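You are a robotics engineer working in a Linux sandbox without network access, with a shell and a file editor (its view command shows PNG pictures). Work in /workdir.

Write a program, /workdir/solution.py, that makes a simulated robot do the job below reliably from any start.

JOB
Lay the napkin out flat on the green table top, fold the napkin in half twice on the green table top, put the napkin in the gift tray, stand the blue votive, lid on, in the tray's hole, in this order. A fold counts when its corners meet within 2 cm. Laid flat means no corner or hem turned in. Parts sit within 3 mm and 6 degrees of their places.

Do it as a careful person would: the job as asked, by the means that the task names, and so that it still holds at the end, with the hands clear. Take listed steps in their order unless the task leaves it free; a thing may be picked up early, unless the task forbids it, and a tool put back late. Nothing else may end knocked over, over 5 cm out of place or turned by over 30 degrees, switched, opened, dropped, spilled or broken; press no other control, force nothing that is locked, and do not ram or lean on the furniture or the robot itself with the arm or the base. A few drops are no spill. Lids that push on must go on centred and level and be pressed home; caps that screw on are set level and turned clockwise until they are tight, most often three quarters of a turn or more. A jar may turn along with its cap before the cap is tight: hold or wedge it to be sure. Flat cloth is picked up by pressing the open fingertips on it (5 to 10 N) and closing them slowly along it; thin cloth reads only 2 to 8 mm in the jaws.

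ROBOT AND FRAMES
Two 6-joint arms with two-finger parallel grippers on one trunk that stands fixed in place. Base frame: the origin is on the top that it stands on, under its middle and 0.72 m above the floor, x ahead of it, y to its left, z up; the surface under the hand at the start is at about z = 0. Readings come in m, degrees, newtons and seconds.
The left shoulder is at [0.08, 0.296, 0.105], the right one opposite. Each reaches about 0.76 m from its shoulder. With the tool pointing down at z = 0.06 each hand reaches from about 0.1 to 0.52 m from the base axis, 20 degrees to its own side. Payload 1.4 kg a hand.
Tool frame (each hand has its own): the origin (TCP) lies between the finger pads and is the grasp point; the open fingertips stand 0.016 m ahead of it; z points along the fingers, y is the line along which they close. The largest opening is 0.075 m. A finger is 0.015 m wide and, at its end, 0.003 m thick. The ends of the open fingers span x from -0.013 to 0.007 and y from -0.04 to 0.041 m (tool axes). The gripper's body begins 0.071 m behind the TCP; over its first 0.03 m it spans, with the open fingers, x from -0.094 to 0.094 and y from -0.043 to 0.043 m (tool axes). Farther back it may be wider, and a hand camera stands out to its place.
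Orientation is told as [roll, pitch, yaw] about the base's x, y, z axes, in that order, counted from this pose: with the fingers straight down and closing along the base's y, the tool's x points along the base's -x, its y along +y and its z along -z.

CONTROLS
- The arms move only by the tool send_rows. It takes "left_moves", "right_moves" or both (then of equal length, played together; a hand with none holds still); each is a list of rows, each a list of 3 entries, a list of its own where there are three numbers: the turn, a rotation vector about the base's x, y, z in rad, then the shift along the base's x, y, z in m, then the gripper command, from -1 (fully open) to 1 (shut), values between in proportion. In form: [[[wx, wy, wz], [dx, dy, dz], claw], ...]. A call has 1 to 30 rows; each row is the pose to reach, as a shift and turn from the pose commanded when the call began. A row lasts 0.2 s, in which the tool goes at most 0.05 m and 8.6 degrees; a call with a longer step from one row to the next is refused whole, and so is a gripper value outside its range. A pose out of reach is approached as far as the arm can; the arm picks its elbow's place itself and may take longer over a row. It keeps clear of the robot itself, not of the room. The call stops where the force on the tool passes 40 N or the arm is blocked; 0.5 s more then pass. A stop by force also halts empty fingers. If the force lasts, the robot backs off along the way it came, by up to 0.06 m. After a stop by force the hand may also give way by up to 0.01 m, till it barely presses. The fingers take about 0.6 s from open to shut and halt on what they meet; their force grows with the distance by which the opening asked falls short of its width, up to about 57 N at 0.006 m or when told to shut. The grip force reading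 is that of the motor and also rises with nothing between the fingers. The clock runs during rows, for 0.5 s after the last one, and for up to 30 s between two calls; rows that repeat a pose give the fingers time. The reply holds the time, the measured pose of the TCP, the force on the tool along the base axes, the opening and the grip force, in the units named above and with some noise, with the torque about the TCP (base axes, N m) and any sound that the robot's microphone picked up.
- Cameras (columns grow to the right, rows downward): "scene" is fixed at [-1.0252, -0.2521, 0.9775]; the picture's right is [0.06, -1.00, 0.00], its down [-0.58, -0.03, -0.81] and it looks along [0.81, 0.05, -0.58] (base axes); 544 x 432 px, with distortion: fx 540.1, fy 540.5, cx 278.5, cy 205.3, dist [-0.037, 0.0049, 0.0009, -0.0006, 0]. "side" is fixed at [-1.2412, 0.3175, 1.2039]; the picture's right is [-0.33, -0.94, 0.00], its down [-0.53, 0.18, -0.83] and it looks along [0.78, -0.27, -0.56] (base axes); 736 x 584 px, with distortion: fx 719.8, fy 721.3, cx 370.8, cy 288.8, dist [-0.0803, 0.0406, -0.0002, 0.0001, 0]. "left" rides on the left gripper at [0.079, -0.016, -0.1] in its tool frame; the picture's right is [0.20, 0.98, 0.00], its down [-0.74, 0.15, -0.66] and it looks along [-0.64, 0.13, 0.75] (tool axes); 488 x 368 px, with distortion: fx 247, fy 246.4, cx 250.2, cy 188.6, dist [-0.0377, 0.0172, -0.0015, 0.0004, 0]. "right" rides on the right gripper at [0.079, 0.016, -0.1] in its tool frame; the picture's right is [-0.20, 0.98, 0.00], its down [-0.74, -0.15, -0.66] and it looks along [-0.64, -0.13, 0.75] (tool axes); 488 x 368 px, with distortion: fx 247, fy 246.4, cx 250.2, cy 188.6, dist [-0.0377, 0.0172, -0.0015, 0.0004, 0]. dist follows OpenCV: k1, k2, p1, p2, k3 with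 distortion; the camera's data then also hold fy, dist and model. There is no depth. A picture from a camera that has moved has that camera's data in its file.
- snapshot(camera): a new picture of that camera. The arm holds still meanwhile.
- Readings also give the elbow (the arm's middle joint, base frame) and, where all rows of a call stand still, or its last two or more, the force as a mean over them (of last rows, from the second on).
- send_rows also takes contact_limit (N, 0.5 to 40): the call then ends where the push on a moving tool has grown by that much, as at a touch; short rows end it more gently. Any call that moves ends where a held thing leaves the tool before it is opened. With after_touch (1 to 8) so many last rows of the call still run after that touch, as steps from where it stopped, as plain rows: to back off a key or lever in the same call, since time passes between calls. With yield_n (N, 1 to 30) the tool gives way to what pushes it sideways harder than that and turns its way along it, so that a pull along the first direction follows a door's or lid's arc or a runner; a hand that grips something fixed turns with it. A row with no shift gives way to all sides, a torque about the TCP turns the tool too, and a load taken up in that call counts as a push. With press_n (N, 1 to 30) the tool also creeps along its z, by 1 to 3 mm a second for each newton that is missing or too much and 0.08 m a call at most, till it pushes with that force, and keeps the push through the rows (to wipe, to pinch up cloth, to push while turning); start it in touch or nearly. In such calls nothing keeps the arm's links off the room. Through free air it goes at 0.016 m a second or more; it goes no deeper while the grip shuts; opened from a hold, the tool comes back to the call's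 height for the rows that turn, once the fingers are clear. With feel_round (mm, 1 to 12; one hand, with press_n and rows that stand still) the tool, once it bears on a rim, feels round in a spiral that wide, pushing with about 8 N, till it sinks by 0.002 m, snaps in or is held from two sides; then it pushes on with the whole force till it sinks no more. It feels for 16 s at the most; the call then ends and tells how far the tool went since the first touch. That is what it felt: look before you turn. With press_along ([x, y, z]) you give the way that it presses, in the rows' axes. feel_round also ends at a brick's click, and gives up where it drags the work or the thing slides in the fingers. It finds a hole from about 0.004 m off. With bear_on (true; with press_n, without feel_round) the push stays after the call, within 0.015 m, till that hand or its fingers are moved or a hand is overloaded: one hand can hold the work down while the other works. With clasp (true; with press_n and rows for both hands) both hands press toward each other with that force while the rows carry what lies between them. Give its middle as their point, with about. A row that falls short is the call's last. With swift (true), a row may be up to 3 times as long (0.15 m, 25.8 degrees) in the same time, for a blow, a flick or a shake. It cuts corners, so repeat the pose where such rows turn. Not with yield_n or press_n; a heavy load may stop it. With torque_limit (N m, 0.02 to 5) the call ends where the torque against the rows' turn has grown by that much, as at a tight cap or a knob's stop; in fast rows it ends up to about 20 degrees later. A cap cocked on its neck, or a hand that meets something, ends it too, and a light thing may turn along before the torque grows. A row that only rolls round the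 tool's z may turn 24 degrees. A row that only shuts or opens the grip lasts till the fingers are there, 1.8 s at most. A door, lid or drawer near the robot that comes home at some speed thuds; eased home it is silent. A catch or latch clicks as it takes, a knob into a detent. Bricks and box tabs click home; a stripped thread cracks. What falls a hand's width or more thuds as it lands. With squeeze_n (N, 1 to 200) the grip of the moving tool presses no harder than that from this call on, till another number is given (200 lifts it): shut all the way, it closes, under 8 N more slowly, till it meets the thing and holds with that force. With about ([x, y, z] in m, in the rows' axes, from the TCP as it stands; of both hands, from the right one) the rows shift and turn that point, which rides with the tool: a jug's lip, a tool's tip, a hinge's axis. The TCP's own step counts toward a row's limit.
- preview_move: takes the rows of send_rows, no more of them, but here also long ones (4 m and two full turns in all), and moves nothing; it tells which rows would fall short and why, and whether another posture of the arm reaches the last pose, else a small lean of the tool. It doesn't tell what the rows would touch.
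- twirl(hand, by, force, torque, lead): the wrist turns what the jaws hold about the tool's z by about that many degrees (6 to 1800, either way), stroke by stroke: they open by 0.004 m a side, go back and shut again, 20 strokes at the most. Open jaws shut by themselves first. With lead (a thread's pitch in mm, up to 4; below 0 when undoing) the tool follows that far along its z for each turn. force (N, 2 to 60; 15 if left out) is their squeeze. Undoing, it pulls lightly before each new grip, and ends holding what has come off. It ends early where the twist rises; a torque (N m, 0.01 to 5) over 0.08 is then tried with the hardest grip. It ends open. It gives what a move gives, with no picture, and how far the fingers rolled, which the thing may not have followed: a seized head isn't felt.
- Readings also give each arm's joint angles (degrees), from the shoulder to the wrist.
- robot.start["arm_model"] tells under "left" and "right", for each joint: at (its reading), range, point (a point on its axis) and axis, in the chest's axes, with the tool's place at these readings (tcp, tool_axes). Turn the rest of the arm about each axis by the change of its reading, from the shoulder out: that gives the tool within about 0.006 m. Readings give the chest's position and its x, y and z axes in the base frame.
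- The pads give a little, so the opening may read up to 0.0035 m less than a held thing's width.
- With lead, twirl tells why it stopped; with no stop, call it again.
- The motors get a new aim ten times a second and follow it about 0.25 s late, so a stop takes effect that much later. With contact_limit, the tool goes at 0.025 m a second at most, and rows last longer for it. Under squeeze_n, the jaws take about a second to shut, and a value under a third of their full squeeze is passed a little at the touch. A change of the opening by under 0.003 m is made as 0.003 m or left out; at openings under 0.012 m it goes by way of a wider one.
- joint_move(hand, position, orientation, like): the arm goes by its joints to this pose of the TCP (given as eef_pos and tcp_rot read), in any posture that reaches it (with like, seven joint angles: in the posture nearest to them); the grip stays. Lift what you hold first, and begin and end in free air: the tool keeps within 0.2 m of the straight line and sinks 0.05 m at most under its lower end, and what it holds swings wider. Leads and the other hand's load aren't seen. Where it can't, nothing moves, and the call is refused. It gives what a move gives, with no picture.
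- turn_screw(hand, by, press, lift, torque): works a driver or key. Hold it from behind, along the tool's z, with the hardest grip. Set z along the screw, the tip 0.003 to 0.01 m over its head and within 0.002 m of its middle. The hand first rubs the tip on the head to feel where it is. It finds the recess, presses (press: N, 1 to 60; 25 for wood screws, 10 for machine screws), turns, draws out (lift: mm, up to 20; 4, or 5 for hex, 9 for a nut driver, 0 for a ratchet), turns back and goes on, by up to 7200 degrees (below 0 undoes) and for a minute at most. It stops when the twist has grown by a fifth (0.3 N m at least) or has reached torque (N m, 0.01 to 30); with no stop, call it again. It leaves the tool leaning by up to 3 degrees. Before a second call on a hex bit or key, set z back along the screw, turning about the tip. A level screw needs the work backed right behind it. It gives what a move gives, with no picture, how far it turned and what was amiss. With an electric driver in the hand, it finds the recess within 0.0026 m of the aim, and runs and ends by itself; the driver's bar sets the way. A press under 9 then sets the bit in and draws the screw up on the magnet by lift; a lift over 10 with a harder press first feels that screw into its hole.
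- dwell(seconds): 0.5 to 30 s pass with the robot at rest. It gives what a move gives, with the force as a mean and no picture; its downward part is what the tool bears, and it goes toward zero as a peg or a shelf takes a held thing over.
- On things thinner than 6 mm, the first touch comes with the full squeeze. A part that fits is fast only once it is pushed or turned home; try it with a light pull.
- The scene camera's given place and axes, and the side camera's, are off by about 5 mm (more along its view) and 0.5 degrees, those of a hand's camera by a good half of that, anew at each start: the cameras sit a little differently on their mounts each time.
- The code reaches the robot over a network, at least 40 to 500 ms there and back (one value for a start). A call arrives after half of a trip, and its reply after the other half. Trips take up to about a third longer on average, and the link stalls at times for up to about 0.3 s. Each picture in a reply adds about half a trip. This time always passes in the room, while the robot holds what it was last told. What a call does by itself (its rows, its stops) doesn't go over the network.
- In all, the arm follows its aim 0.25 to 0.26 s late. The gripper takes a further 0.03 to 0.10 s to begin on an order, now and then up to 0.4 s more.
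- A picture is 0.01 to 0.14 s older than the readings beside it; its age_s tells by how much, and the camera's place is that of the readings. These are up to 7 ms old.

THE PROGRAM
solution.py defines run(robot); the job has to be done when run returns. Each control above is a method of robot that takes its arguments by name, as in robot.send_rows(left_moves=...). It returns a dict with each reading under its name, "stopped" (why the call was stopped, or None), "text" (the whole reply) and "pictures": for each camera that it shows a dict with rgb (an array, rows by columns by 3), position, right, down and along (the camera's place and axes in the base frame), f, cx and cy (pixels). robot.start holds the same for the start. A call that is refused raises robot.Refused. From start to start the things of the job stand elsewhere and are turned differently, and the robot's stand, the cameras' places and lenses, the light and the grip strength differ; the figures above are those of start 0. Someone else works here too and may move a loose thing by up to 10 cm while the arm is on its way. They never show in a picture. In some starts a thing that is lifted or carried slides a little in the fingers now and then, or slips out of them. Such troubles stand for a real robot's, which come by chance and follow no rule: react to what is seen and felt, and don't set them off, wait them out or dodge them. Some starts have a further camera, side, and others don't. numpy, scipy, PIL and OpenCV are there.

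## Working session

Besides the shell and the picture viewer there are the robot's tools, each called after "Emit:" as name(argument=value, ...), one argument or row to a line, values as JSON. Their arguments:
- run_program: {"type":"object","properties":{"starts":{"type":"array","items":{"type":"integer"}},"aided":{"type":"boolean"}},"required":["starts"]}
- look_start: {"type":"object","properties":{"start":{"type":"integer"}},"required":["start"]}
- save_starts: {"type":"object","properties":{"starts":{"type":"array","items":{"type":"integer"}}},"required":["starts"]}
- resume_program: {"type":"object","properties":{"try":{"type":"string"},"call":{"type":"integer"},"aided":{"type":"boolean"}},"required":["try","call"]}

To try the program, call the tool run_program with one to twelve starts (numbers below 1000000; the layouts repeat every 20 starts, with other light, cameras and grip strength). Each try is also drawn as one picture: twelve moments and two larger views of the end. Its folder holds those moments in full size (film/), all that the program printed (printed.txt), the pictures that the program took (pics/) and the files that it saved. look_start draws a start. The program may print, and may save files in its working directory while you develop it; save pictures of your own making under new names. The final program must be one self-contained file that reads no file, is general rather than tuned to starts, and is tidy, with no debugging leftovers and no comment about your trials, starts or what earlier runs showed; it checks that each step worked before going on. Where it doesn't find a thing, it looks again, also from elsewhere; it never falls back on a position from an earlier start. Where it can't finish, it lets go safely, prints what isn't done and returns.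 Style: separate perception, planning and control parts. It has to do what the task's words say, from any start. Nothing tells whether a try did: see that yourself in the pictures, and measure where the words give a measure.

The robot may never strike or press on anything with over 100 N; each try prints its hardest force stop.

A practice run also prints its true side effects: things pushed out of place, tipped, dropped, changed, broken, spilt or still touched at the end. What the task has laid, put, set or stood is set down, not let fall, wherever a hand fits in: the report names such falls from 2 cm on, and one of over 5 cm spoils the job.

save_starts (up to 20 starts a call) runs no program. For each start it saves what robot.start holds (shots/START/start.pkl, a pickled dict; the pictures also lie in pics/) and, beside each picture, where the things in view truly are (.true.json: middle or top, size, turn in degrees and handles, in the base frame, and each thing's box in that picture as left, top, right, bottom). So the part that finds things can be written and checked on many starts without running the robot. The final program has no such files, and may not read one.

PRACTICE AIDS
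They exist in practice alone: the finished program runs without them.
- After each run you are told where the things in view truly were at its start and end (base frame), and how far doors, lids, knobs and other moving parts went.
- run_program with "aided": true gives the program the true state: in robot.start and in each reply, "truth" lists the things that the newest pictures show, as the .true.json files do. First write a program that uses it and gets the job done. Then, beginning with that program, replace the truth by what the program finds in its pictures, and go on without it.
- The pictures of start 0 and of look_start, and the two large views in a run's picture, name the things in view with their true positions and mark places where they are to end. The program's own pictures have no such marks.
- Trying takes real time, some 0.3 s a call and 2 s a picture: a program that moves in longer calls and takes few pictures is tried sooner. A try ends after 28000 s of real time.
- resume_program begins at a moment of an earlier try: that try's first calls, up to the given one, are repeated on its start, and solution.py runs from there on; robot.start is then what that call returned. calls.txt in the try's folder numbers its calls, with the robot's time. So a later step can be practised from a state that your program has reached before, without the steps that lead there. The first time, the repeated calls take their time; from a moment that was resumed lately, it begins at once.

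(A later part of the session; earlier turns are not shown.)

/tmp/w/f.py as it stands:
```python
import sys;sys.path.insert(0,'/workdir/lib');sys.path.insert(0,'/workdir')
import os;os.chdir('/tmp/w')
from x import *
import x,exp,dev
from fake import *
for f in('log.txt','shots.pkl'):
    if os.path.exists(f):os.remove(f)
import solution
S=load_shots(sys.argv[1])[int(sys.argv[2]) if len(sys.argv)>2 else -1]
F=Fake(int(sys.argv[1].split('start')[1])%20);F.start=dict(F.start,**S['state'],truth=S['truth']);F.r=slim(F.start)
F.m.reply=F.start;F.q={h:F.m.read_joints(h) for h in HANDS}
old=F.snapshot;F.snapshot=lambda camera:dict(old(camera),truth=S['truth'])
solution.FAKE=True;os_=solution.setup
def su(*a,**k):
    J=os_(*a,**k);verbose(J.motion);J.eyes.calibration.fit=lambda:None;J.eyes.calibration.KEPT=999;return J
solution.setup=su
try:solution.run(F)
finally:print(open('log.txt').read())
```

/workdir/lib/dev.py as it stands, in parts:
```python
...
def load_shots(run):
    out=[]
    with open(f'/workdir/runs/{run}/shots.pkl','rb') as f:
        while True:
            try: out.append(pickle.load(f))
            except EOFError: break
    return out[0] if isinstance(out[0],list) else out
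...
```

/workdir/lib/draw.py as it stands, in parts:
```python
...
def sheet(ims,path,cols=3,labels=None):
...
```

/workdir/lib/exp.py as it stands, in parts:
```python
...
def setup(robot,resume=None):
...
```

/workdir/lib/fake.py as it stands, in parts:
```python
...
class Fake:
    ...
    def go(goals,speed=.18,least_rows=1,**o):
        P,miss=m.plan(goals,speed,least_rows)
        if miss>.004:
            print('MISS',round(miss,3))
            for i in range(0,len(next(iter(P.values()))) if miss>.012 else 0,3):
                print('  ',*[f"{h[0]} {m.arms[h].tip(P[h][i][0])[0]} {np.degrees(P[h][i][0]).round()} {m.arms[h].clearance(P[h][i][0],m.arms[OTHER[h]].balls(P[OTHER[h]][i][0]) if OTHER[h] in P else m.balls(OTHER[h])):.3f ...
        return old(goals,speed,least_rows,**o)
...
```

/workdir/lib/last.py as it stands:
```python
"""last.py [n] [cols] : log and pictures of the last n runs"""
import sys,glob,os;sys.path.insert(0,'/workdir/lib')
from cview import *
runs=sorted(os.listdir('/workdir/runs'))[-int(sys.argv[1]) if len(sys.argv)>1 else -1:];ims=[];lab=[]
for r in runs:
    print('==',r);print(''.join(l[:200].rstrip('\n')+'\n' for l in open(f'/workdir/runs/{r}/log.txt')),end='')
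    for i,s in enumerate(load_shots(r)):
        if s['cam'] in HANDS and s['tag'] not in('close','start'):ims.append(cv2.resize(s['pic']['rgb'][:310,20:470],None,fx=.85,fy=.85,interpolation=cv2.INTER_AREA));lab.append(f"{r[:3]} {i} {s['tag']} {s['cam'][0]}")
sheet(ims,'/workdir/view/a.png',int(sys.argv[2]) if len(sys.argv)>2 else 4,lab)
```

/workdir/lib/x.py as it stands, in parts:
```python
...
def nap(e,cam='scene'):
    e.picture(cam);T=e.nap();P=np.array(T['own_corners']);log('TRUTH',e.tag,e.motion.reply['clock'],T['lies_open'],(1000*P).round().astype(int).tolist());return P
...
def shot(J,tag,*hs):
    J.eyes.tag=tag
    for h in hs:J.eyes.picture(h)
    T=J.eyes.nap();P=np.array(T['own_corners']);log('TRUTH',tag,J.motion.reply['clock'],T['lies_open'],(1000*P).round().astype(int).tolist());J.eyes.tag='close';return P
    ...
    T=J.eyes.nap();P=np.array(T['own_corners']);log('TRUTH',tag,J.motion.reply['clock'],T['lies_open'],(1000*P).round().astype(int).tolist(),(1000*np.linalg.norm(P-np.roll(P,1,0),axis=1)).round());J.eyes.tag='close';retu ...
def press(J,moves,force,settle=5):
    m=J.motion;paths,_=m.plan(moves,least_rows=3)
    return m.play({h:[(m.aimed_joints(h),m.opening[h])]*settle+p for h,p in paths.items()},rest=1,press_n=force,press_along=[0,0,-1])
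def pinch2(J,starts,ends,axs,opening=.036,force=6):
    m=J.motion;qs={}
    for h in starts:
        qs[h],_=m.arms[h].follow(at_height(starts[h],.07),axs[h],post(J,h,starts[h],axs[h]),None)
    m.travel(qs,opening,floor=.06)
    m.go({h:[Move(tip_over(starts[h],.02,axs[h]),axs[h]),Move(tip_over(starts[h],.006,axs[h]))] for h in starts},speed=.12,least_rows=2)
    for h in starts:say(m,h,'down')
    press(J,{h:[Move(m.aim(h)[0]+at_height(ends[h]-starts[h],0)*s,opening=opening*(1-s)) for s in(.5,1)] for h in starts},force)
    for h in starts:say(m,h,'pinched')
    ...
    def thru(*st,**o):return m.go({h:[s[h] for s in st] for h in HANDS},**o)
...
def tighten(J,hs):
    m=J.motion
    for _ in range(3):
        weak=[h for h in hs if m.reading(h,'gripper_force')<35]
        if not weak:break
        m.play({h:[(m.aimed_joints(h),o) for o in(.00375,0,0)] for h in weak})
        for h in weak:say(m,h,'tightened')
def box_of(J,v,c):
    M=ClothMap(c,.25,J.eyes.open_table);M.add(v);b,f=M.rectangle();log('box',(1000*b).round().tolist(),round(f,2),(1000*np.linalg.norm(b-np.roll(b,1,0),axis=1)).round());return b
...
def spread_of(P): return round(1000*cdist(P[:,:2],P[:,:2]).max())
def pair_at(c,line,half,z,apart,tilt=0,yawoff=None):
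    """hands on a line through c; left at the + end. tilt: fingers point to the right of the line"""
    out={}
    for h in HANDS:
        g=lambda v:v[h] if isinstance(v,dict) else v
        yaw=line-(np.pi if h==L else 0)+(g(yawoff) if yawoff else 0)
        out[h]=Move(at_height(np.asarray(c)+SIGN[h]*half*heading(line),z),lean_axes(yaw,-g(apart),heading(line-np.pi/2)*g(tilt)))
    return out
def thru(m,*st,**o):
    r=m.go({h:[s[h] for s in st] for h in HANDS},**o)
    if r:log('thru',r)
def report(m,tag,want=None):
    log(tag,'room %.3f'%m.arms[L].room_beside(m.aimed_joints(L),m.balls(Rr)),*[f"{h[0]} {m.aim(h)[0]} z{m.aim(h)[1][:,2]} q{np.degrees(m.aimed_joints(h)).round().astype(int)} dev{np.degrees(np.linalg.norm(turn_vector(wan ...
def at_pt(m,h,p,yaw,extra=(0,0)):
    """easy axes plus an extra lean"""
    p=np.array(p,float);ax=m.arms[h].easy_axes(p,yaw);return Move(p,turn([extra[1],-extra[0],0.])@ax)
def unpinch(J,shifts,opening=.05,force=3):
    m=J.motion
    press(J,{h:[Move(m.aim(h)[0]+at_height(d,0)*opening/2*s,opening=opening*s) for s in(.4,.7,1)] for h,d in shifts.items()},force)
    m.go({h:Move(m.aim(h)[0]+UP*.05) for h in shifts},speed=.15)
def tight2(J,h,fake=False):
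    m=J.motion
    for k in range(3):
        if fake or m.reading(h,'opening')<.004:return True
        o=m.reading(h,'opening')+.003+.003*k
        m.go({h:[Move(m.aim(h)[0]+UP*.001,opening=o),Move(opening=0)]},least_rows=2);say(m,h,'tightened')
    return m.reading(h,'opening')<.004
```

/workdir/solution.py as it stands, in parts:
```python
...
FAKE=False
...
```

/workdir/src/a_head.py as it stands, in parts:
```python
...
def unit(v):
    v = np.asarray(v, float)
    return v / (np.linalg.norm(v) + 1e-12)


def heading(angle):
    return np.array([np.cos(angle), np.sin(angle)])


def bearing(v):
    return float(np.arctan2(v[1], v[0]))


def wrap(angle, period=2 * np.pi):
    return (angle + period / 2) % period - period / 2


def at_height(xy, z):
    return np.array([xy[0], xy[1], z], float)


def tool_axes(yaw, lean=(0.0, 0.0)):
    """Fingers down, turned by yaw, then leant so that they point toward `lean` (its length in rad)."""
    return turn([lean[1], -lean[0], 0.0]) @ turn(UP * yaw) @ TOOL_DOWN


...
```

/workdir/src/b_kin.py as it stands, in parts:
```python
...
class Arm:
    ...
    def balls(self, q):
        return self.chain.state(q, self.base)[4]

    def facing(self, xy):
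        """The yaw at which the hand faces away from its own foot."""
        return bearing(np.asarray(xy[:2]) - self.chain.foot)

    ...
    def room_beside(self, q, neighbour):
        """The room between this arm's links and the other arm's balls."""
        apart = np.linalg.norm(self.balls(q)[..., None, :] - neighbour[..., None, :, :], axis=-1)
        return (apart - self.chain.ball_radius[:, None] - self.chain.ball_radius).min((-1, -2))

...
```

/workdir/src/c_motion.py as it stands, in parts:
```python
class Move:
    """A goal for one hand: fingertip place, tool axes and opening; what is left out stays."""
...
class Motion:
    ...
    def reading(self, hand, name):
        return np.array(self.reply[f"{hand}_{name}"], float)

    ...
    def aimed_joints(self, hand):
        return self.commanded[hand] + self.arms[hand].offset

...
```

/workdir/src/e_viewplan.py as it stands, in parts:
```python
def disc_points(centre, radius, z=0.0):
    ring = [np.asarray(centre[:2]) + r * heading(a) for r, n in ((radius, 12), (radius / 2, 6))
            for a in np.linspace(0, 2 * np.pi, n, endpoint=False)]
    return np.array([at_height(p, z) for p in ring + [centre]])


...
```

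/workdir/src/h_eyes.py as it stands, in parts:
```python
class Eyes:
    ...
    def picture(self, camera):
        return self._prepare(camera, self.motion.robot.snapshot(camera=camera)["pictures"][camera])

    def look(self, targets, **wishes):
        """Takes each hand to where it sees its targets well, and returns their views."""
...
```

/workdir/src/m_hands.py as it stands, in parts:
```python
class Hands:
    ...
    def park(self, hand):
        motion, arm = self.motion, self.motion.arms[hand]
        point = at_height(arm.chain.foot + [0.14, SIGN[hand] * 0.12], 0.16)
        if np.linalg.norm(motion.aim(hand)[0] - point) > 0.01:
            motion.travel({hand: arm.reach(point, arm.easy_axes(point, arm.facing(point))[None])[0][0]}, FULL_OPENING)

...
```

Emit:
resume_program(
  try="021_start4",
  call=120,
  aided=true,
)

```text
start 4: the program ran to its end; ended at 319 s after 16 calls; force stops 0; side effects: none; picture: runs/036_start4/film.png
truly, at the start (base frame, m): napkin middle [0.128, -0.039, 0.018], its own corners [[0.075, 0.053, 0.001], [0.171, 0.023, 0.004], [0.099, -0.104, 0.029], [0.119, 0.004, 0.044]], 22% lying open; green table top top [0.199, -0.32, 0.0], turned 90.0 degrees; gift tray top [0.21, -0.707, 0.005], turned 90.0 degrees; votive candle middle [0.012, -0.444, 0.027], turned 179.0 degrees; votive lid middle [0.015, -0.761, 0.015], turned 158.0 degrees; gift tray middle [0.21, -0.67, 0.014], turned -90.0 degrees; door lever middle [0.472, 0.561, 0.301], turned to -0.0 degrees (shut 0.0, open 40.0)
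truly, at the end (base frame, m): napkin middle [0.225, -0.072, 0.004], its own corners [[0.183, -0.2, 0.003], [0.15, 0.076, 0.003], [0.145, 0.078, 0.005], [0.192, -0.226, 0.001]], 47% lying open; green table top top [0.199, -0.32, 0.0], turned 90.0 degrees; gift tray top [0.21, -0.707, 0.005], turned 90.0 degrees; votive candle middle [0.012, -0.444, 0.027], turned 179.0 degrees; votive lid middle [0.015, -0.761, 0.015], turned 158.0 degrees
truly, parts that move: door lever turns from 0 (shut) to 40 (open) degrees: -0 at the start, -0 to -0 on the way, -0 at the end
```

```bash
cd /workdir; python lib/last.py 1 3
```

```text
== 036_start4
down left 286.2 aim [0.082 0.131 0.006] tip [0.084 0.131 0.005] F [0.0, -0.1, 1.1] open 0.0374 0.0 
down right 286.2 aim [ 0.081 -0.127  0.006] tip [ 0.08  -0.127  0.007] F [-0.6, -1.2, 0.9] open 0.0378 0.1 
pinched left 289.7 aim [0.08  0.117 0.003] tip [0.08  0.117 0.003] F [0.5, 2.4, 7.2] open 0.0016 54.3 
pinched right 289.7 aim [ 0.077 -0.114  0.005] tip [ 0.077 -0.114  0.005] F [1.1, -2.6, 5.8] open 0.0016 53.9 
hang room 0.192 l [0.145 0.058 0.335] z[ 0.235 -0.597 -0.767] q[ 55 -17  75  84  81  59] dev r [ 0.145 -0.178  0.335] z[ 0.543  0.551 -0.633] q[ 42 -41  86  85  87  37] dev
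TRUTH hang 293.8 0.96 [[71, -155, 1], [72, 159, 1], [360, 163, 1], [385, -147, 4]]
TRUTH ready 296.6 0.96 [[71, -155, 1], [72, 159, 1], [360, 163, 1], [385, -147, 4]]
turn room 0.076 l [0.315 0.058 0.125] z[ 0.395  0.    -0.919] q[ 47  10  91  63 107  44] dev r [ 0.315 -0.178  0.125] z[ 0.395 -0.    -0.919] q[ 29  -9 110  58 101  27] dev
TRUTH turn 300.6 0.56 [[313, -170, 99], [309, 70, 105], [171, 101, 9], [182, -207, 1]]
TRUTH near 303.7 0.47 [[168, -167, 30], [166, 58, 28], [166, 101, 9], [182, -207, 1]]
down room 0.061 l [0.16  0.066 0.009] z[-0.  0. -1.] q[ 57   7 122  52  90  63] dev0.0 r [ 0.188 -0.169  0.009] z[-0. -0. -1.] q[ 39  -6 134  52  90  32] dev0.0
TRUTH down 307.4 0.47 [[168, -167, 30], [166, 58, 28], [166, 101, 9], [182, -207, 1]]
TRUTH fold1 316.8 0.47 [[183, -200, 3], [150, 76, 3], [145, 78, 5], [192, -226, 1]] [ 28. 278.   6. 308.]
pairs [ 5. -2.] [-9. 26.]
```

View /workdir/view/a.png

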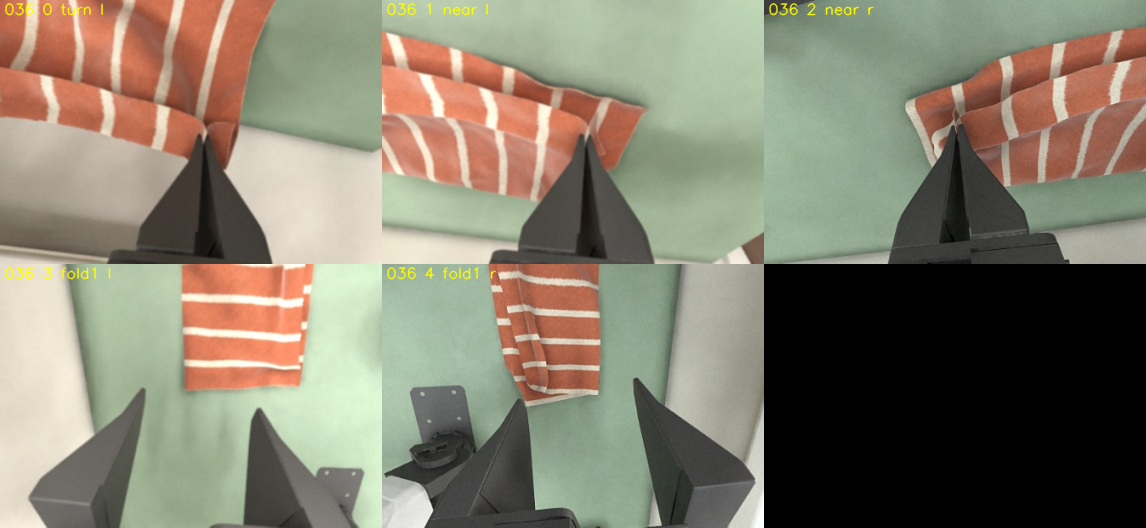

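```bash
cd /workdir; ls runs/036_start4/film runs/036_start4/pics | head -40; python - <<'EOF'
import sys;sys.path.insert(0,'lib')
from cview import *
S=load_shots('036_start4')
ims=[cv2.resize(S[i]['pic']['rgb'][y0:y0+200,x0:x0+280],None,fx=2.4,fy=2.4,interpolation=cv2.INTER_CUBIC) for i,x0,y0 in((1,100,40),(2,120,40),(3,150,0),(4,80,0))]
sheet(ims,'view/a.png',2,list('1234'))
EOF
```

```text
runs/036_start4/film:
00_279s.png
01_279s.png
02_294s.png
03_294s.png
04_294s.png
05_294s.png
06_311s.png
07_311s.png
08_311s.png
09_311s.png
10_319s.png
11_319s.png

runs/036_start4/pics:
155_right.json
155_right.png
163_left.json
163_left.png
165_left.json
165_left.png
166_right.json
166_right.png
172_left.json
172_left.png
173_right.json
173_right.png
```

View /workdir/view/a.png

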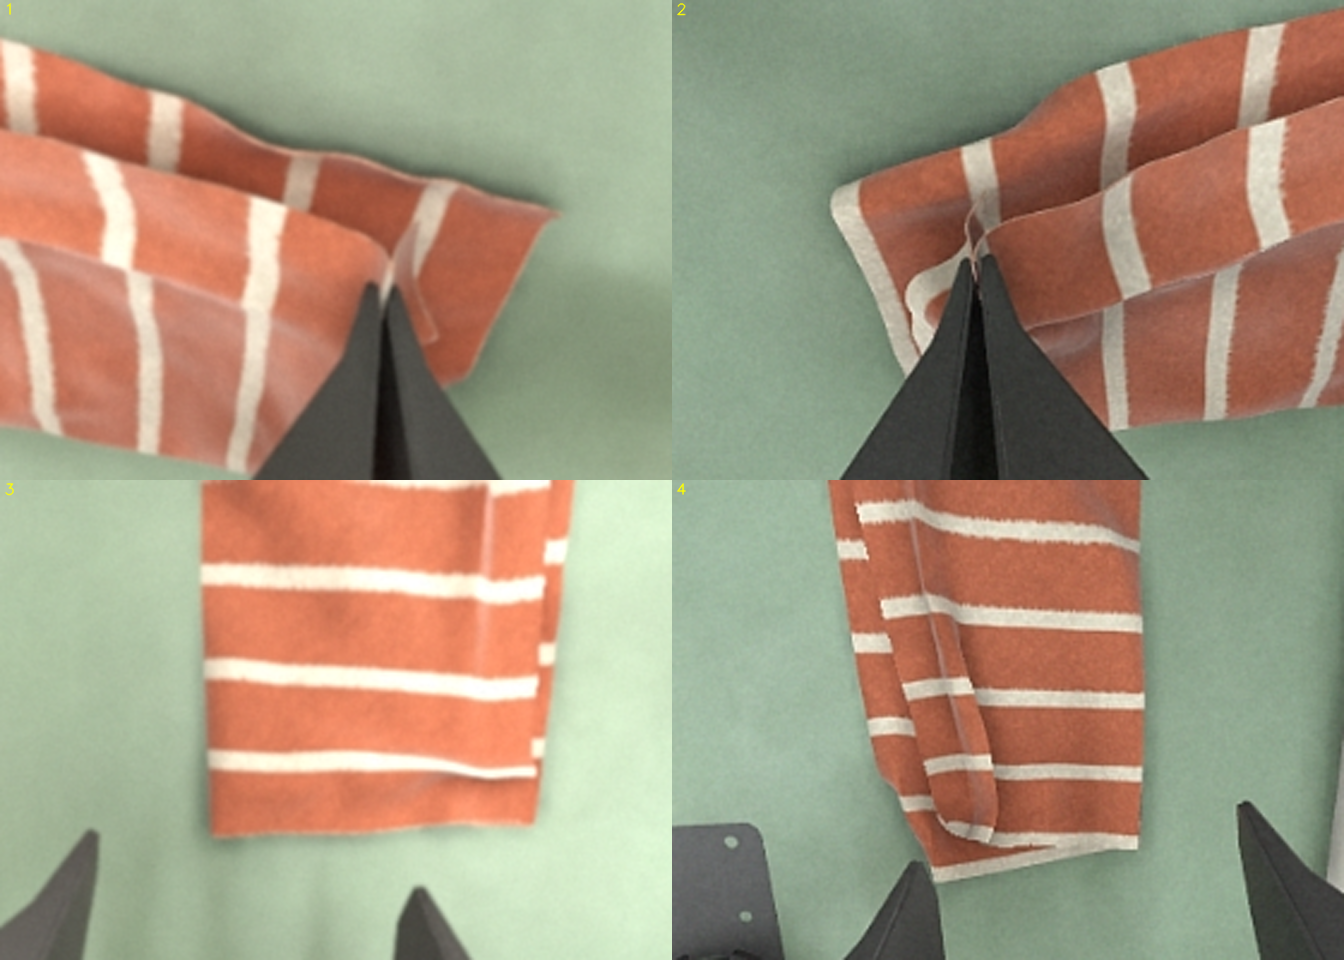

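```bash
cd /workdir
cp runs/035_start4/solution.py solution.py; python - <<'EOF'
s=open('lib/x.py').read()
s=s.replace("def press(J,moves,force,settle=5):","def press(J,moves,force,settle=5,**o):").replace("rest=1,press_n=force,press_along=[0,0,-1])\ndef pinch2(J,starts,ends,axs,opening=.036,force=6):","rest=1,press_n=force,press_along=[0,0,-1],**o)\ndef pinch2(J,starts,ends,axs,opening=.036,force=6,**o):").replace("for s in(.5,1)] for h in starts},force)","for s in(.5,1)] for h in starts},force,**o)")
open('lib/x.py','w').write(s)
s=open('solution.py').read()
s=s.replace("opening=.045);tighten(J,[Rr])","opening=.04,squeeze_n=52);tight2(J,Rr,FAKE)").replace("opening=.045);tighten(J,[L])","opening=.05,squeeze_n=52);tight2(J,L,FAKE)")
s=s.replace("shot(J,'B',L,Rr)","shot(J,'B',L)\n    if m.reading(L,'opening')>.004:return").replace("w=pair_at([.335,0],R(90),half,.16,","w=pair_at([.335,0],R(90),half,.17,").replace("half,.165,R(32),.3)","half,.175,R(32),.3)")
open('solution.py','w').write(s)
EOF
python /tmp/w/f.py 033_start4 4 2>&1 | cut -c1-130 | tail -9
```

```text
up room 0.029 l [ 0.27  -0.002  0.09 ] z[-0.024 -0.34  -0.94 ] q[ 54   7 104  54  77 -99] dev6.0 r [ 0.163 -0.051  0.09 ] z[ 0.609
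up room 0.043 l [0.264 0.038 0.16 ] z[-0.166 -0.531 -0.831] q[ 41   1  95  69  59 -83] dev0.0 r [ 0.196 -0.058  0.16 ] z[ 0.442  0
top room 0.036 l [0.335 0.059 0.17 ] z[ 0.453 -0.5   -0.738] q[ 45 -11 112  36  88 -53] dev0.0 r [ 0.335 -0.059  0.17 ] z[ 0.453  
TRUTH top2 338.9 0.5 [[339, -165, 3], [268, 139, 1], [263, 149, 1], [349, -154, 4]]
end room 0.036 l [0.165 0.059 0.014] z[ 0.377 -0.5   -0.78 ] q[ 79 -20 152  12 106 -24] dev0.0 r [ 0.165 -0.059  0.014] z[ 0.377  
TRUTH end2 341.4 0.5 [[339, -165, 3], [268, 139, 1], [263, 149, 1], [349, -154, 4]]
TRUTH fold2 352.4 0.5 [[339, -165, 3], [268, 139, 1], [263, 149, 1], [349, -154, 4]] [ 15. 312.  11. 315.]
323
```

Emit:
resume_program(
  try="033_start4",
  call=134,
  aided=true,
)

```text
start 4: the program ran to its end; ended at 368 s after 23 calls; force stops 0; side effects: none; picture: runs/037_start4/film.png
truly, at the start (base frame, m): napkin middle [0.128, -0.039, 0.018], its own corners [[0.075, 0.053, 0.001], [0.171, 0.023, 0.004], [0.099, -0.104, 0.029], [0.119, 0.004, 0.044]], 22% lying open; green table top top [0.199, -0.32, 0.0], turned 90.0 degrees; gift tray top [0.21, -0.707, 0.005], turned 90.0 degrees; votive candle middle [0.012, -0.444, 0.027], turned 179.0 degrees; votive lid middle [0.015, -0.761, 0.015], turned 158.0 degrees; gift tray middle [0.21, -0.67, 0.014], turned -90.0 degrees; door lever middle [0.472, 0.561, 0.301], turned to -0.0 degrees (shut 0.0, open 40.0)
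truly, at the end (base frame, m): napkin middle [0.217, 0.008, 0.008], its own corners [[0.286, 0.094, 0.003], [0.283, 0.082, 0.002], [0.275, 0.09, 0.001], [0.269, 0.094, 0.01]], 25% lying open; green table top top [0.199, -0.32, 0.0], turned 90.0 degrees; gift tray top [0.21, -0.707, 0.005], turned 90.0 degrees; votive candle middle [0.012, -0.444, 0.027], turned 179.0 degrees; votive lid middle [0.015, -0.761, 0.015], turned 158.0 degrees
truly, parts that move: door lever turns from 0 (shut) to 40 (open) degrees: -0 at the start, -0 to -0 on the way, -0 at the end
```

```bash
cd /workdir; python lib/last.py 1 4 | cut -c1-150
```

```text
== 037_start4
[ 0.222 -0.026] 14.501692172678585
down right 322.4 aim [ 0.167 -0.04   0.006] tip [ 0.166 -0.039  0.006] F [-0.6, 0.4, 1.5] open 0.0398 0.0 
pinched right 327.0 aim [ 0.164 -0.039  0.004] tip [ 0.164 -0.039  0.004] F [0.8, 0.0, 7.3] open 0.0016 53.1 
A room 0.040 l [0.223 0.197 0.15 ] z[ 0.035 -0.026 -0.999] q[ 43 -14 108  84  90 -66] dev57.0 r [ 0.164 -0.039  0.004] z[-0.02   0.002 -1.   ] q[ 61  
TRUTH A 327.0 0.47 [[316, -166, 3], [248, 137, 1], [241, 146, 1], [327, -155, 4]]
wait room 0.141 l [0.223 0.197 0.15 ] z[ 0.036 -0.027 -0.999] q[ 43 -14 108  83  90 -66] dev64.0 r [ 0.164 -0.04   0.014] z[ 0.653  0.369 -0.662] q[ 8
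down left 335.5 aim [ 0.276 -0.012  0.006] tip [ 0.275 -0.012  0.006] F [0.5, 0.7, 0.2] open 0.0498 0.1 
pinched left 339.9 aim [ 0.278 -0.013  0.004] tip [ 0.278 -0.013  0.004] F [-1.8, 1.8, 6.5] open 0.0028 46.0 
B room 0.018 l [ 0.278 -0.013  0.004] z[ 0.04  -0.004 -0.999] q[  61   26   98   55   92 -104] dev2.0 r [ 0.164 -0.04   0.014] z[ 0.653  0.369 -0.662]
TRUTH B 339.9 0.43 [[328, -142, 4], [274, 119, 1], [270, 129, 1], [335, -126, 4]]
0.05964993360742558
up room 0.030 l [ 0.271 -0.002  0.09 ] z[-0.016 -0.34  -0.94 ] q[ 54   7 104  54  78 -99] dev7.0 r [ 0.163 -0.051  0.09 ] z[ 0.609  0.278 -0.743] q[ 8
up room 0.045 l [0.264 0.039 0.16 ] z[-0.166 -0.531 -0.831] q[ 41   1  95  69  59 -83] dev0.0 r [ 0.196 -0.059  0.16 ] z[ 0.442  0.337 -0.831] q[ 71 -
top room 0.037 l [0.335 0.06  0.17 ] z[ 0.453 -0.5   -0.738] q[ 44 -11 112  36  88 -53] dev0.0 r [ 0.335 -0.06   0.17 ] z[ 0.453  0.5   -0.738] q[ 46 
TRUTH top2 348.1 0.09 [[366, 65, 37], [321, 75, 31], [313, 69, 21], [369, 65, 57]]
end room 0.037 l [0.165 0.06  0.014] z[ 0.377 -0.5   -0.78 ] q[ 78 -20 152  12 105 -24] dev0.0 r [ 0.165 -0.06   0.014] z[ 0.377  0.5   -0.78 ] q[ 81 
TRUTH end2 351.8 0.23 [[297, 90, 3], [293, 78, 2], [287, 86, 1], [279, 91, 11]]
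TRUTH fold2 366.6 0.25 [[286, 94, 3], [283, 82, 2], [275, 90, 1], [269, 94, 10]] [18. 12. 11. 12.]
18
```

View /workdir/view/a.png

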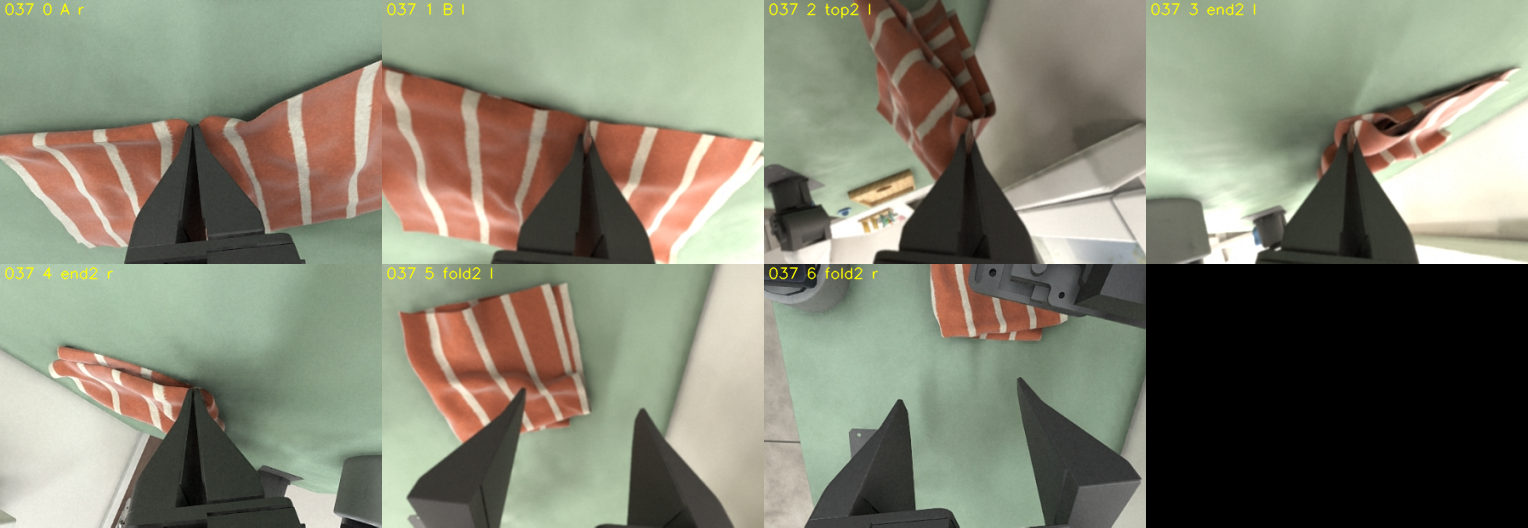

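```bash
cd /workdir
python - <<'EOF'
s=open('solution.py').read()
i=s.index("    w=pair_at([.23,-.01]")
s=s[:i]+'''    ga=R(15);l2=R(90)+ga;E=np.array([.165,-.075]);on=lambda s:E+s*heading(ga)
    w=pair_at([.23,-.02],R(58),half,.16,R(32),.2);thru(m,w,speed=.12);report(m,'up',w)
    w=pair_at(on(.17),l2,half,.17,R(30),.55);thru(m,pair_at([.265,-.03],R(95),half,.175,R(32),.3),w,speed=.12,rest=2);report(m,'top',w);shot(J,'top2',L)
    w=pair_at(E,l2,half,.014,R(30),.45)
    thru(m,pair_at(on(.137),l2,half,.125,R(30),.5),pair_at(on(.022),l2,half,.027,R(30),.45),w,speed=.15);report(m,'end',w)
    m.go({h:Move(m.aim(h)[0]-at_height(.012*heading(ga),0),opening=.026) for h in HANDS},least_rows=4)
    m.go({h:Move(m.aim(h)[0]+at_height(-.01*heading(ga)+SIGN[h]*.03*heading(l2),.06)) for h in HANDS})
    H.park(L);c=on(.062);e.tag='fold2';v=e.look({Rr:disc_points(c,.12)})[0];log(spread_of(shot(J,'fold2')))
    b=box_of(J,v,c) if not FAKE else np.array([c+.11*heading(ga+R(45+90*k)) for k in range(4)])
    k=min(range(4),key=lambda k:abs(wrap(bearing(b[(k+1)%4]-b[k])-ga)));O,M=b[k],b[(k+1)%4];u=unit(M-O);n=np.array([-u[1],u[0]])
    op=.066;end=O+.09*u+.014*n;yaw=max(bearing(u)-R(90),m.arms[Rr].facing(end)-R(112));u=heading(yaw+R(90));log('yaw',np.degrees(yaw),end)
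    pinch2(J,{Rr:end-op/2*u},{Rr:end},{Rr:tool_axes(yaw)},opening=op,squeeze_n=52);shot(J,'C',Rr);report(m,'C')
    dy=R(-90)-(bearing(M-O)-R(90));yw=lambda s:yaw+dy*s
    m.go({Rr:[Move(at_height(end-.025*n,.03)),at_pt(m,Rr,[.275,-.28,.045],yw(.4)),at_pt(m,Rr,[.235,-.42,.05],yw(1.3))]},speed=.15);log(spread_of(shot(J,'D',Rr)))
    m.go({Rr:[at_pt(m,Rr,[.218,-.5,.08],yw(1.1)),at_pt(m,Rr,[.218,-.66,.08],yw(1)),at_pt(m,Rr,[.218,-.74,.045],yw(1)),at_pt(m,Rr,[.218,-.778,.018],yw(1))]},speed=.15);log(spread_of(shot(J,'E',Rr)));report(m,'E')
    unpinch(J,{Rr:-heading(yw(1)+R(90))},opening=op+.004);say(m,Rr,'released')
    e.tag='tray';e.look({Rr:disc_points([.21,-.7],.12)});log(spread_of(shot(J,'tray')))
'''
s=s.replace("shot(J,'A',Rr)","").replace("shot(J,'B',L)","pass")
open('solution.py','w').write(s)
EOF
python /tmp/w/f.py 033_start4 4 2>&1 | cut -c1-230 | grep -v TRUTH | tail -19
```

```text
down left 329.3 aim [ 0.276 -0.012  0.006] tip [ 0.276 -0.012  0.006] F [-0.8, -0.4, 0.6] open 0.05 0.1 
pinched left 332.4 aim [ 0.276 -0.012  0.006] tip [ 0.276 -0.012  0.006] F [-0.8, -0.4, 0.6] open 0.0015 0.1 
B room 0.014 l [ 0.276 -0.012  0.006] z[ 0.022 -0.005 -1.   ] q[  61   26   98   56   91 -104] dev1.0 r [ 0.167 -0.04   0.014] z[ 0.653  0.369 -0.662] q[ 86 -14 150  11 128  44] dev51.0
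0.05899460201956708
up room 0.029 l [ 0.27  -0.002  0.09 ] z[-0.024 -0.34  -0.94 ] q[ 54   7 104  54  77 -99] dev6.0 r [ 0.163 -0.051  0.09 ] z[ 0.609  0.278 -0.743] q[ 84 -19 131  43 125  51] dev0.0
up room 0.043 l [0.261 0.03  0.16 ] z[-0.138 -0.539 -0.831] q[ 43   1  96  66  61 -77] dev0.0 r [ 0.199 -0.07   0.16 ] z[ 0.424  0.36  -0.831] q[ 68 -20 114  55 105   3] dev0.0
top room 0.035 l [0.314 0.026 0.17 ] z[ 0.567 -0.366 -0.738] q[ 57  -5 107  39 106 -32] dev0.0 r [ 0.344 -0.088  0.17 ] z[ 0.331  0.598 -0.73 ] q[ 34 -15 116  40  72 -73] dev2.0
end room 0.013 l [ 0.15  -0.018  0.014] z[ 0.3   -0.308 -0.903] q[ 80   7 122  30 104   3] dev16.0 r [ 0.18  -0.132  0.014] z[ 0.198  0.522 -0.83 ] q[ 57 -41 159  29  83 -52] dev5.0
323
yaw -68.61517510449714 [ 0.253 -0.117]
down right 361.7 aim [ 0.222 -0.129  0.006] tip [ 0.222 -0.129  0.006] F [-0.7, -0.2, 0.8] open 0.066 0.0 
pinched right 364.8 aim [ 0.253 -0.117  0.006] tip [ 0.253 -0.117  0.006] F [-0.7, -0.2, 0.8] open 0.0015 0.0 
C room 0.319 l [0.205 0.424 0.159] z[ 0.06   0.05  -0.997] q[-38 -10 102  84  90   3] dev r [ 0.253 -0.117  0.006] z[ 0. -0. -1.] q[ 35   2 127  51  90 103] dev
323
323
E room 0.596 l [0.205 0.424 0.159] z[ 0.06   0.05  -0.997] q[-38 -10 102  84  90   3] dev r [ 0.218 -0.778  0.018] z[ 0.051 -0.154 -0.987] q[-72  62  32  77  90  12] dev
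released right 376.2 aim [ 0.183 -0.782  0.068] tip [ 0.183 -0.782  0.068] F [-0.7, -0.2, 0.8] open 0.07 0.0 
323
```

```bash
cd /workdir; sed -i 's/E=np.array(\[.165,-.075\])/E=np.array([.177,-.06])/' solution.py; python /tmp/w/f.py 033_start4 4 2>&1 | cut -c1-230 | grep -E "^(top|end|yaw|MISS)"
```

```text
top room 0.026 l [0.326 0.041 0.17 ] z[ 0.567 -0.366 -0.738] q[ 54  -6 108  38 104 -35] dev0.0 r [ 0.356 -0.073  0.17 ] z[ 0.504  0.558 -0.659] q[ 41 -17 123  26  85 -68] dev13.0
end room 0.033 l [ 0.162 -0.003  0.014] z[ 0.352 -0.377 -0.857] q[ 79   1 131  22 106  -4] dev10.0 r [ 0.192 -0.117  0.014] z[ 0.234  0.58  -0.78 ] q[ 56 -40 161  21  83 -53] dev0.0
yaw -68.08044587259245 [ 0.265 -0.102]
```

Emit:
resume_program(
  try="033_start4",
  call=134,
  aided=true,
)

```text
start 4: the program ran to its end; ended at 398 s after 31 calls; force stops 0; side effects: none; picture: runs/038_start4/film.png
truly, at the start (base frame, m): napkin middle [0.128, -0.039, 0.018], its own corners [[0.075, 0.053, 0.001], [0.171, 0.023, 0.004], [0.099, -0.104, 0.029], [0.119, 0.004, 0.044]], 22% lying open; green table top top [0.199, -0.32, 0.0], turned 90.0 degrees; gift tray top [0.21, -0.707, 0.005], turned 90.0 degrees; votive candle middle [0.012, -0.444, 0.027], turned 179.0 degrees; votive lid middle [0.015, -0.761, 0.015], turned 158.0 degrees; gift tray middle [0.21, -0.67, 0.014], turned -90.0 degrees; door lever middle [0.472, 0.561, 0.301], turned to -0.0 degrees (shut 0.0, open 40.0)
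truly, at the end (base frame, m): napkin middle [0.218, -0.036, 0.007], its own corners [[0.259, 0.067, 0.003], [0.276, 0.043, 0.001], [0.257, 0.05, 0.002], [0.236, 0.076, 0.004]], 26% lying open; green table top top [0.199, -0.32, 0.0], turned 90.0 degrees; gift tray top [0.195, -0.708, 0.005], turned 87.0 degrees; votive candle middle [0.012, -0.444, 0.027], turned 179.0 degrees; votive lid middle [0.015, -0.761, 0.015], turned 158.0 degrees; gift tray middle [0.197, -0.671, 0.014], turned -93.0 degrees; door lever middle [0.472, 0.561, 0.301], turned to -0.0 degrees (shut 0.0, open 40.0)
truly, parts that move: door lever turns from 0 (shut) to 40 (open) degrees: -0 at the start, -0 to -0 on the way, -0 at the end
```

```bash
cd /workdir; python lib/last.py 1 3 | cut -c1-150
```

```text
== 038_start4
[ 0.222 -0.026] 14.501692172678585
down right 322.4 aim [ 0.167 -0.04   0.006] tip [ 0.166 -0.039  0.006] F [-0.6, 0.4, 1.5] open 0.0398 0.0 
pinched right 327.0 aim [ 0.164 -0.04   0.004] tip [ 0.164 -0.04   0.004] F [-0.7, -2.4, 6.4] open 0.0016 53.2 
A room 0.040 l [0.223 0.197 0.15 ] z[ 0.035 -0.026 -0.999] q[ 43 -14 108  84  90 -66] dev57.0 r [ 0.164 -0.04   0.004] z[-0.017 -0.    -1.   ] q[ 61  
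wait room 0.141 l [0.223 0.197 0.15 ] z[ 0.035 -0.026 -0.999] q[ 43 -14 108  84  90 -66] dev64.0 r [ 0.164 -0.04   0.014] z[ 0.653  0.369 -0.662] q[ 8
down left 334.7 aim [ 0.276 -0.012  0.006] tip [ 0.275 -0.012  0.007] F [1.1, -2.8, -0.2] open 0.0508 2.6 
pinched left 339.3 aim [ 0.278 -0.014  0.003] tip [ 0.278 -0.014  0.003] F [-1.4, 0.3, 7.1] open 0.0026 54.2 
B room 0.018 l [ 0.278 -0.014  0.003] z[ 0.042 -0.008 -0.999] q[  61   26   98   54   92 -104] dev3.0 r [ 0.164 -0.04   0.014] z[ 0.653  0.369 -0.662]
0.05976137278876491
up room 0.029 l [ 0.272 -0.002  0.09 ] z[-0.012 -0.34  -0.94 ] q[ 54   6 104  53  78 -98] dev7.0 r [ 0.163 -0.051  0.09 ] z[ 0.609  0.278 -0.743] q[ 8
up room 0.045 l [0.262 0.031 0.16 ] z[-0.138 -0.539 -0.831] q[ 43   1  96  66  61 -77] dev0.0 r [ 0.198 -0.071  0.16 ] z[ 0.424  0.36  -0.831] q[ 68 -
top room 0.027 l [0.326 0.042 0.17 ] z[ 0.567 -0.366 -0.738] q[ 54  -7 108  38 104 -35] dev0.0 r [ 0.356 -0.074  0.17 ] z[ 0.508  0.557 -0.657] q[ 41 
TRUTH top2 346.9 0.09 [[342, 59, 34], [318, 46, 23], [316, 47, 19], [343, 68, 53]]
end room 0.034 l [ 0.162 -0.002  0.014] z[ 0.349 -0.379 -0.857] q[ 79   1 131  22 106  -4] dev10.0 r [ 0.192 -0.118  0.014] z[ 0.234  0.58  -0.78 ] q[
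TRUTH fold2 363.5 0.26 [[259, 67, 3], [276, 44, 1], [257, 50, 3], [236, 76, 4]]
51
box [[200.0, -165.0], [343.0, -80.0], [247.0, 82.0], [103.0, -3.0]] 0.63 [189. 167. 189. 167.]
yaw -59.33106138125687 [ 0.27  -0.107]
down right 374.6 aim [ 0.241 -0.124  0.006] tip [ 0.245 -0.125  0.003] F [-0.3, 1.2, 1.5] open 0.0656 0.1 
pinched right 377.9 aim [ 0.266 -0.106  0.001] tip [ 0.266 -0.106  0.001] F [-0.8, -2.7, 9.6] open 0.0 41.3 
TRUTH C 377.9 0.26 [[259, 66, 3], [276, 43, 1], [257, 50, 2], [236, 76, 4]]
C room 0.315 l [0.205 0.425 0.16 ] z[ 0.06   0.05  -0.997] q[-38 -10 102  84  90   3] dev r [ 0.266 -0.106  0.002] z[ 0.013 -0.004 -1.   ] q[ 35   7 1
TRUTH D 382.5 0.26 [[259, 67, 3], [276, 43, 1], [257, 50, 2], [236, 76, 4]]
52
TRUTH E 387.2 0.26 [[259, 67, 3], [276, 43, 1], [257, 50, 2], [236, 76, 4]]
52
E room 0.598 l [0.204 0.424 0.16 ] z[ 0.06   0.049 -0.997] q[-38 -10 102  84  90   3] dev r [ 0.22  -0.778  0.017] z[ 0.049 -0.143 -0.989] q[-73  62  
released right 393.5 aim [ 0.203 -0.782  0.064] tip [ 0.193 -0.78   0.061] F [-2.3, 7.7, -2.8] open 0.0702 0.0 
TRUTH tray 396.7 0.26 [[259, 67, 3], [276, 43, 1], [257, 50, 2], [236, 76, 4]]
52
```

View /workdir/view/a.png

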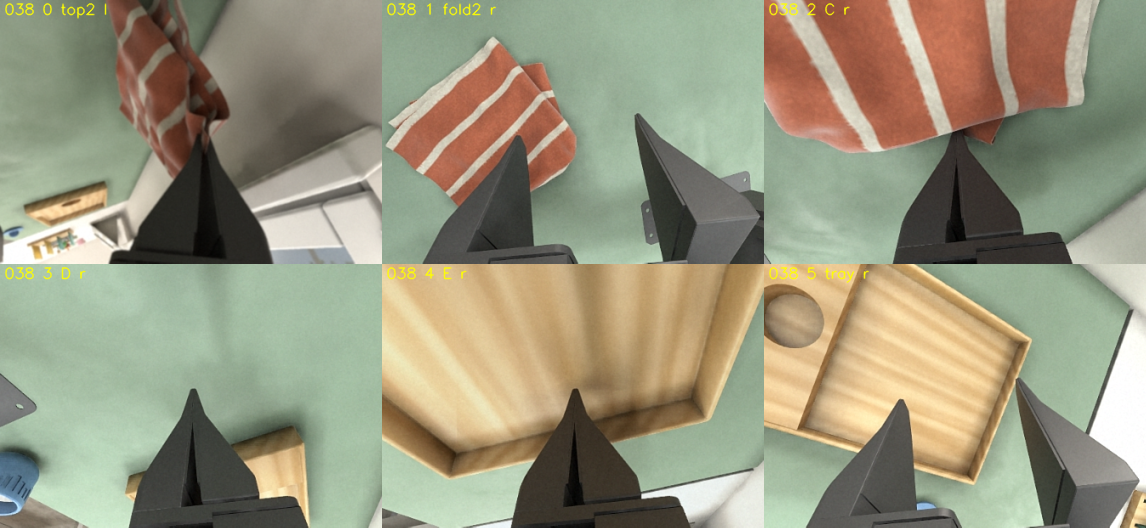

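```bash
cd /workdir
grep -n "" runs/038_start4/calls.txt | sed -n 134,152p | cut -c1-60
cat > solution.py <<'EOF'
import sys; sys.path.insert(0,'/workdir/lib')
from x import *
FAKE=False
def run(robot):
    J=setup(robot,'013_start4');m,e,H=J.motion,J.eyes,J.hands;e.tag='close'
    half=.0598
    def rel(tag,ga,*hs):
        e.tag=tag if hs else 'close'
        for h in hs or [L]:e.picture(h)
        P=np.array(e.nap()['own_corners']);t=m.tip(L)[0];Q=(P-[t[0],t[1],0])@np.array([[np.cos(ga),-np.sin(ga),0],[np.sin(ga),np.cos(ga),0],[0,0,1]])
        log(tag,(1000*Q).round().astype(int).tolist(),'top-bottom',(500*(Q[0]+Q[3]-Q[1]-Q[2])[:2]).round(),'spread',spread_of(P),'room %.3f'%m.arms[L].room_beside(m.aimed_joints(L),m.balls(Rr)))
    def lay(tag,ga,E,ap=30,tilts=(.55,.5,.45,.45),dh=0,path=((.17,.17),(.137,.125),(.022,.027),(0,.014)),speed=.15,first=False):
        ga=R(ga);l2=R(90)+ga;on=lambda s:np.array(E)+s*heading(ga);st=[pair_at(on(s),l2,half+dh,z,R(ap),t) for (s,z),t in zip(path,tilts)]
        if not first:
            thru(m,pair_at(on(.07),l2,half+dh,.15,R(ap),.4),pair_at(on(.12),l2,half+dh,.19,R(ap),.5),st[0],speed=.2,rest=2)
        rel(' hang',ga);thru(m,*st[1:],speed=speed);rel(tag,ga,L)
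    lay('A',15,[.177,-.06],first=True)
    lay('B',0,[.165,0])
    lay('tight',0,[.165,0],dh=.004)
    lay('ap22',0,[.165,0],ap=22,dh=.002)
    lay('tilt up',0,[.17,0],ap=24,dh=.002,tilts=(.4,.45,.6,.65),path=((.15,.17),(.115,.125),(.022,.03),(0,.018)))
    lay('shallow',0,[.16,0],ap=24,dh=.002,path=((.18,.17),(.175,.14),(.06,.05),(0,.014)))
    lay('A again',15,[.177,-.06])
    ga=R(15);l2=ga+R(90)
    m.go({h:Move(m.aim(h)[0]-at_height(.012*heading(ga),0),opening=.026) for h in HANDS},least_rows=4);rel('open',ga,L)
    m.go({h:Move(m.aim(h)[0]+at_height(-.01*heading(ga)+SIGN[h]*.03*heading(l2),.06)) for h in HANDS});rel('away',ga,L)
EOF
python /tmp/w/f.py 038_start4 0 2>&1 | cut -c1-230 | grep -vE "hang" | sed 's/\[\[.*spread//'
```

```text
134:134 314.8 s snapshot
135:135 317.2 s send_rows
136:136 320.5 s send_rows
137:137 322.4 s send_rows
138:138 327.0 s send_rows
139:139 329.4 s send_rows
140:140 332.0 s send_rows
141:141 334.7 s send_rows
142:142 339.3 s send_rows
143:143 341.0 s send_rows
144:144 343.2 s send_rows
145:145 346.9 s send_rows
146:146 347.3 s snapshot
147:147 351.1 s send_rows
148:148 352.9 s send_rows
149:149 354.3 s send_rows
150:150 359.2 s send_rows
151:151 363.5 s send_rows
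152:152 364.0 s snapshot
A  34 room 0.034
B  34 room 0.037
tight  34 room 0.045
ap22  34 room 0.008
tilt up  34 room 0.013
shallow  34 room 0.008
A again  34 room 0.034
open  34 room 0.029
away  34 room 0.075
```

Emit:
resume_program(
  try="038_start4",
  call=146,
  aided=true,
)

```text
start 4: the program ran to its end; ended at 403 s after 31 calls; force stops 0; side effects: none; picture: runs/039_start4/film.png
truly, at the start (base frame, m): napkin middle [0.128, -0.039, 0.018], its own corners [[0.075, 0.053, 0.001], [0.171, 0.023, 0.004], [0.099, -0.104, 0.029], [0.119, 0.004, 0.044]], 22% lying open; green table top top [0.199, -0.32, 0.0], turned 90.0 degrees; gift tray top [0.21, -0.707, 0.005], turned 90.0 degrees; votive candle middle [0.012, -0.444, 0.027], turned 179.0 degrees; votive lid middle [0.015, -0.761, 0.015], turned 158.0 degrees; gift tray middle [0.21, -0.67, 0.014], turned -90.0 degrees; door lever middle [0.472, 0.561, 0.301], turned to -0.0 degrees (shut 0.0, open 40.0)
truly, at the end (base frame, m): napkin middle [0.23, -0.033, 0.007], its own corners [[0.284, 0.059, 0.004], [0.281, 0.054, 0.002], [0.278, 0.058, 0.001], [0.258, 0.074, 0.003]], 25% lying open; green table top top [0.199, -0.32, 0.0], turned 90.0 degrees; gift tray top [0.21, -0.707, 0.005], turned 90.0 degrees; votive candle middle [0.012, -0.444, 0.027], turned 179.0 degrees; votive lid middle [0.015, -0.761, 0.015], turned 158.0 degrees
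truly, parts that move: door lever turns from 0 (shut) to 40 (open) degrees: -0 at the start, -0 to -0 on the way, -0 at the end
```

```bash
cd /workdir; python lib/last.py 1 3 | cut -c1-190
```

```text
== 039_start4
 hang [[25, 12, 34], [-1, 5, 23], [-3, 6, 19], [28, 19, 53]] top-bottom [29. 10.] spread 34 room 0.032
A [[132, 27, 3], [136, 8, 1], [126, 20, 2], [118, 28, 6]] top-bottom [-6. 13.] spread 26 room 0.034
 hang [[22, 16, 41], [8, 12, 32], [6, 12, 28], [27, 18, 58]] top-bottom [17.  5.] spread 22 room 0.037
B [[130, 28, 4], [131, 18, 1], [128, 24, 2], [115, 33, 6]] top-bottom [-7.  9.] spread 22 room 0.037
 hang [[22, 13, 41], [2, 12, 31], [0, 10, 26], [23, 26, 61]] top-bottom [21.  8.] spread 28 room 0.045
tight [[134, 23, 3], [134, 11, 2], [131, 16, 2], [110, 44, 3]] top-bottom [-10.  20.] spread 41 room 0.045
 hang [[20, 11, 38], [2, 11, 28], [1, 9, 23], [22, 35, 61]] top-bottom [19. 13.] spread 33 room 0.011
ap22 [[131, 25, 4], [136, 17, 1], [131, 22, 1], [110, 46, 3]] top-bottom [-13.  16.] spread 39 room 0.008
 hang [[25, 13, 39], [7, 14, 30], [5, 10, 24], [25, 36, 62]] top-bottom [19. 13.] spread 33 room 0.019
tilt up [[130, 20, 4], [129, 15, 1], [125, 19, 1], [108, 43, 3]] top-bottom [-8. 14.] spread 35 room 0.013
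 hang [[21, 11, 37], [2, 16, 28], [0, 13, 22], [24, 34, 60]] top-bottom [21.  8.] spread 32 room 0.019
shallow [[133, 23, 5], [134, 16, 1], [130, 22, 1], [109, 44, 4]] top-bottom [-11.  14.] spread 38 room 0.008
 hang [[24, 13, 41], [11, 17, 33], [8, 12, 26], [28, 30, 63]] top-bottom [16.  7.] spread 27 room 0.027
A again [[132, 27, 5], [128, 23, 2], [126, 27, 1], [108, 47, 4]] top-bottom [-7. 12.] spread 32 room 0.034
open [[144, 27, 4], [140, 23, 2], [138, 28, 1], [121, 48, 3]] top-bottom [-6. 12.] spread 31 room 0.029
away [[154, -2, 4], [150, -6, 2], [148, -1, 1], [133, 19, 3]] top-bottom [-5. 12.] spread 30 room 0.075
```

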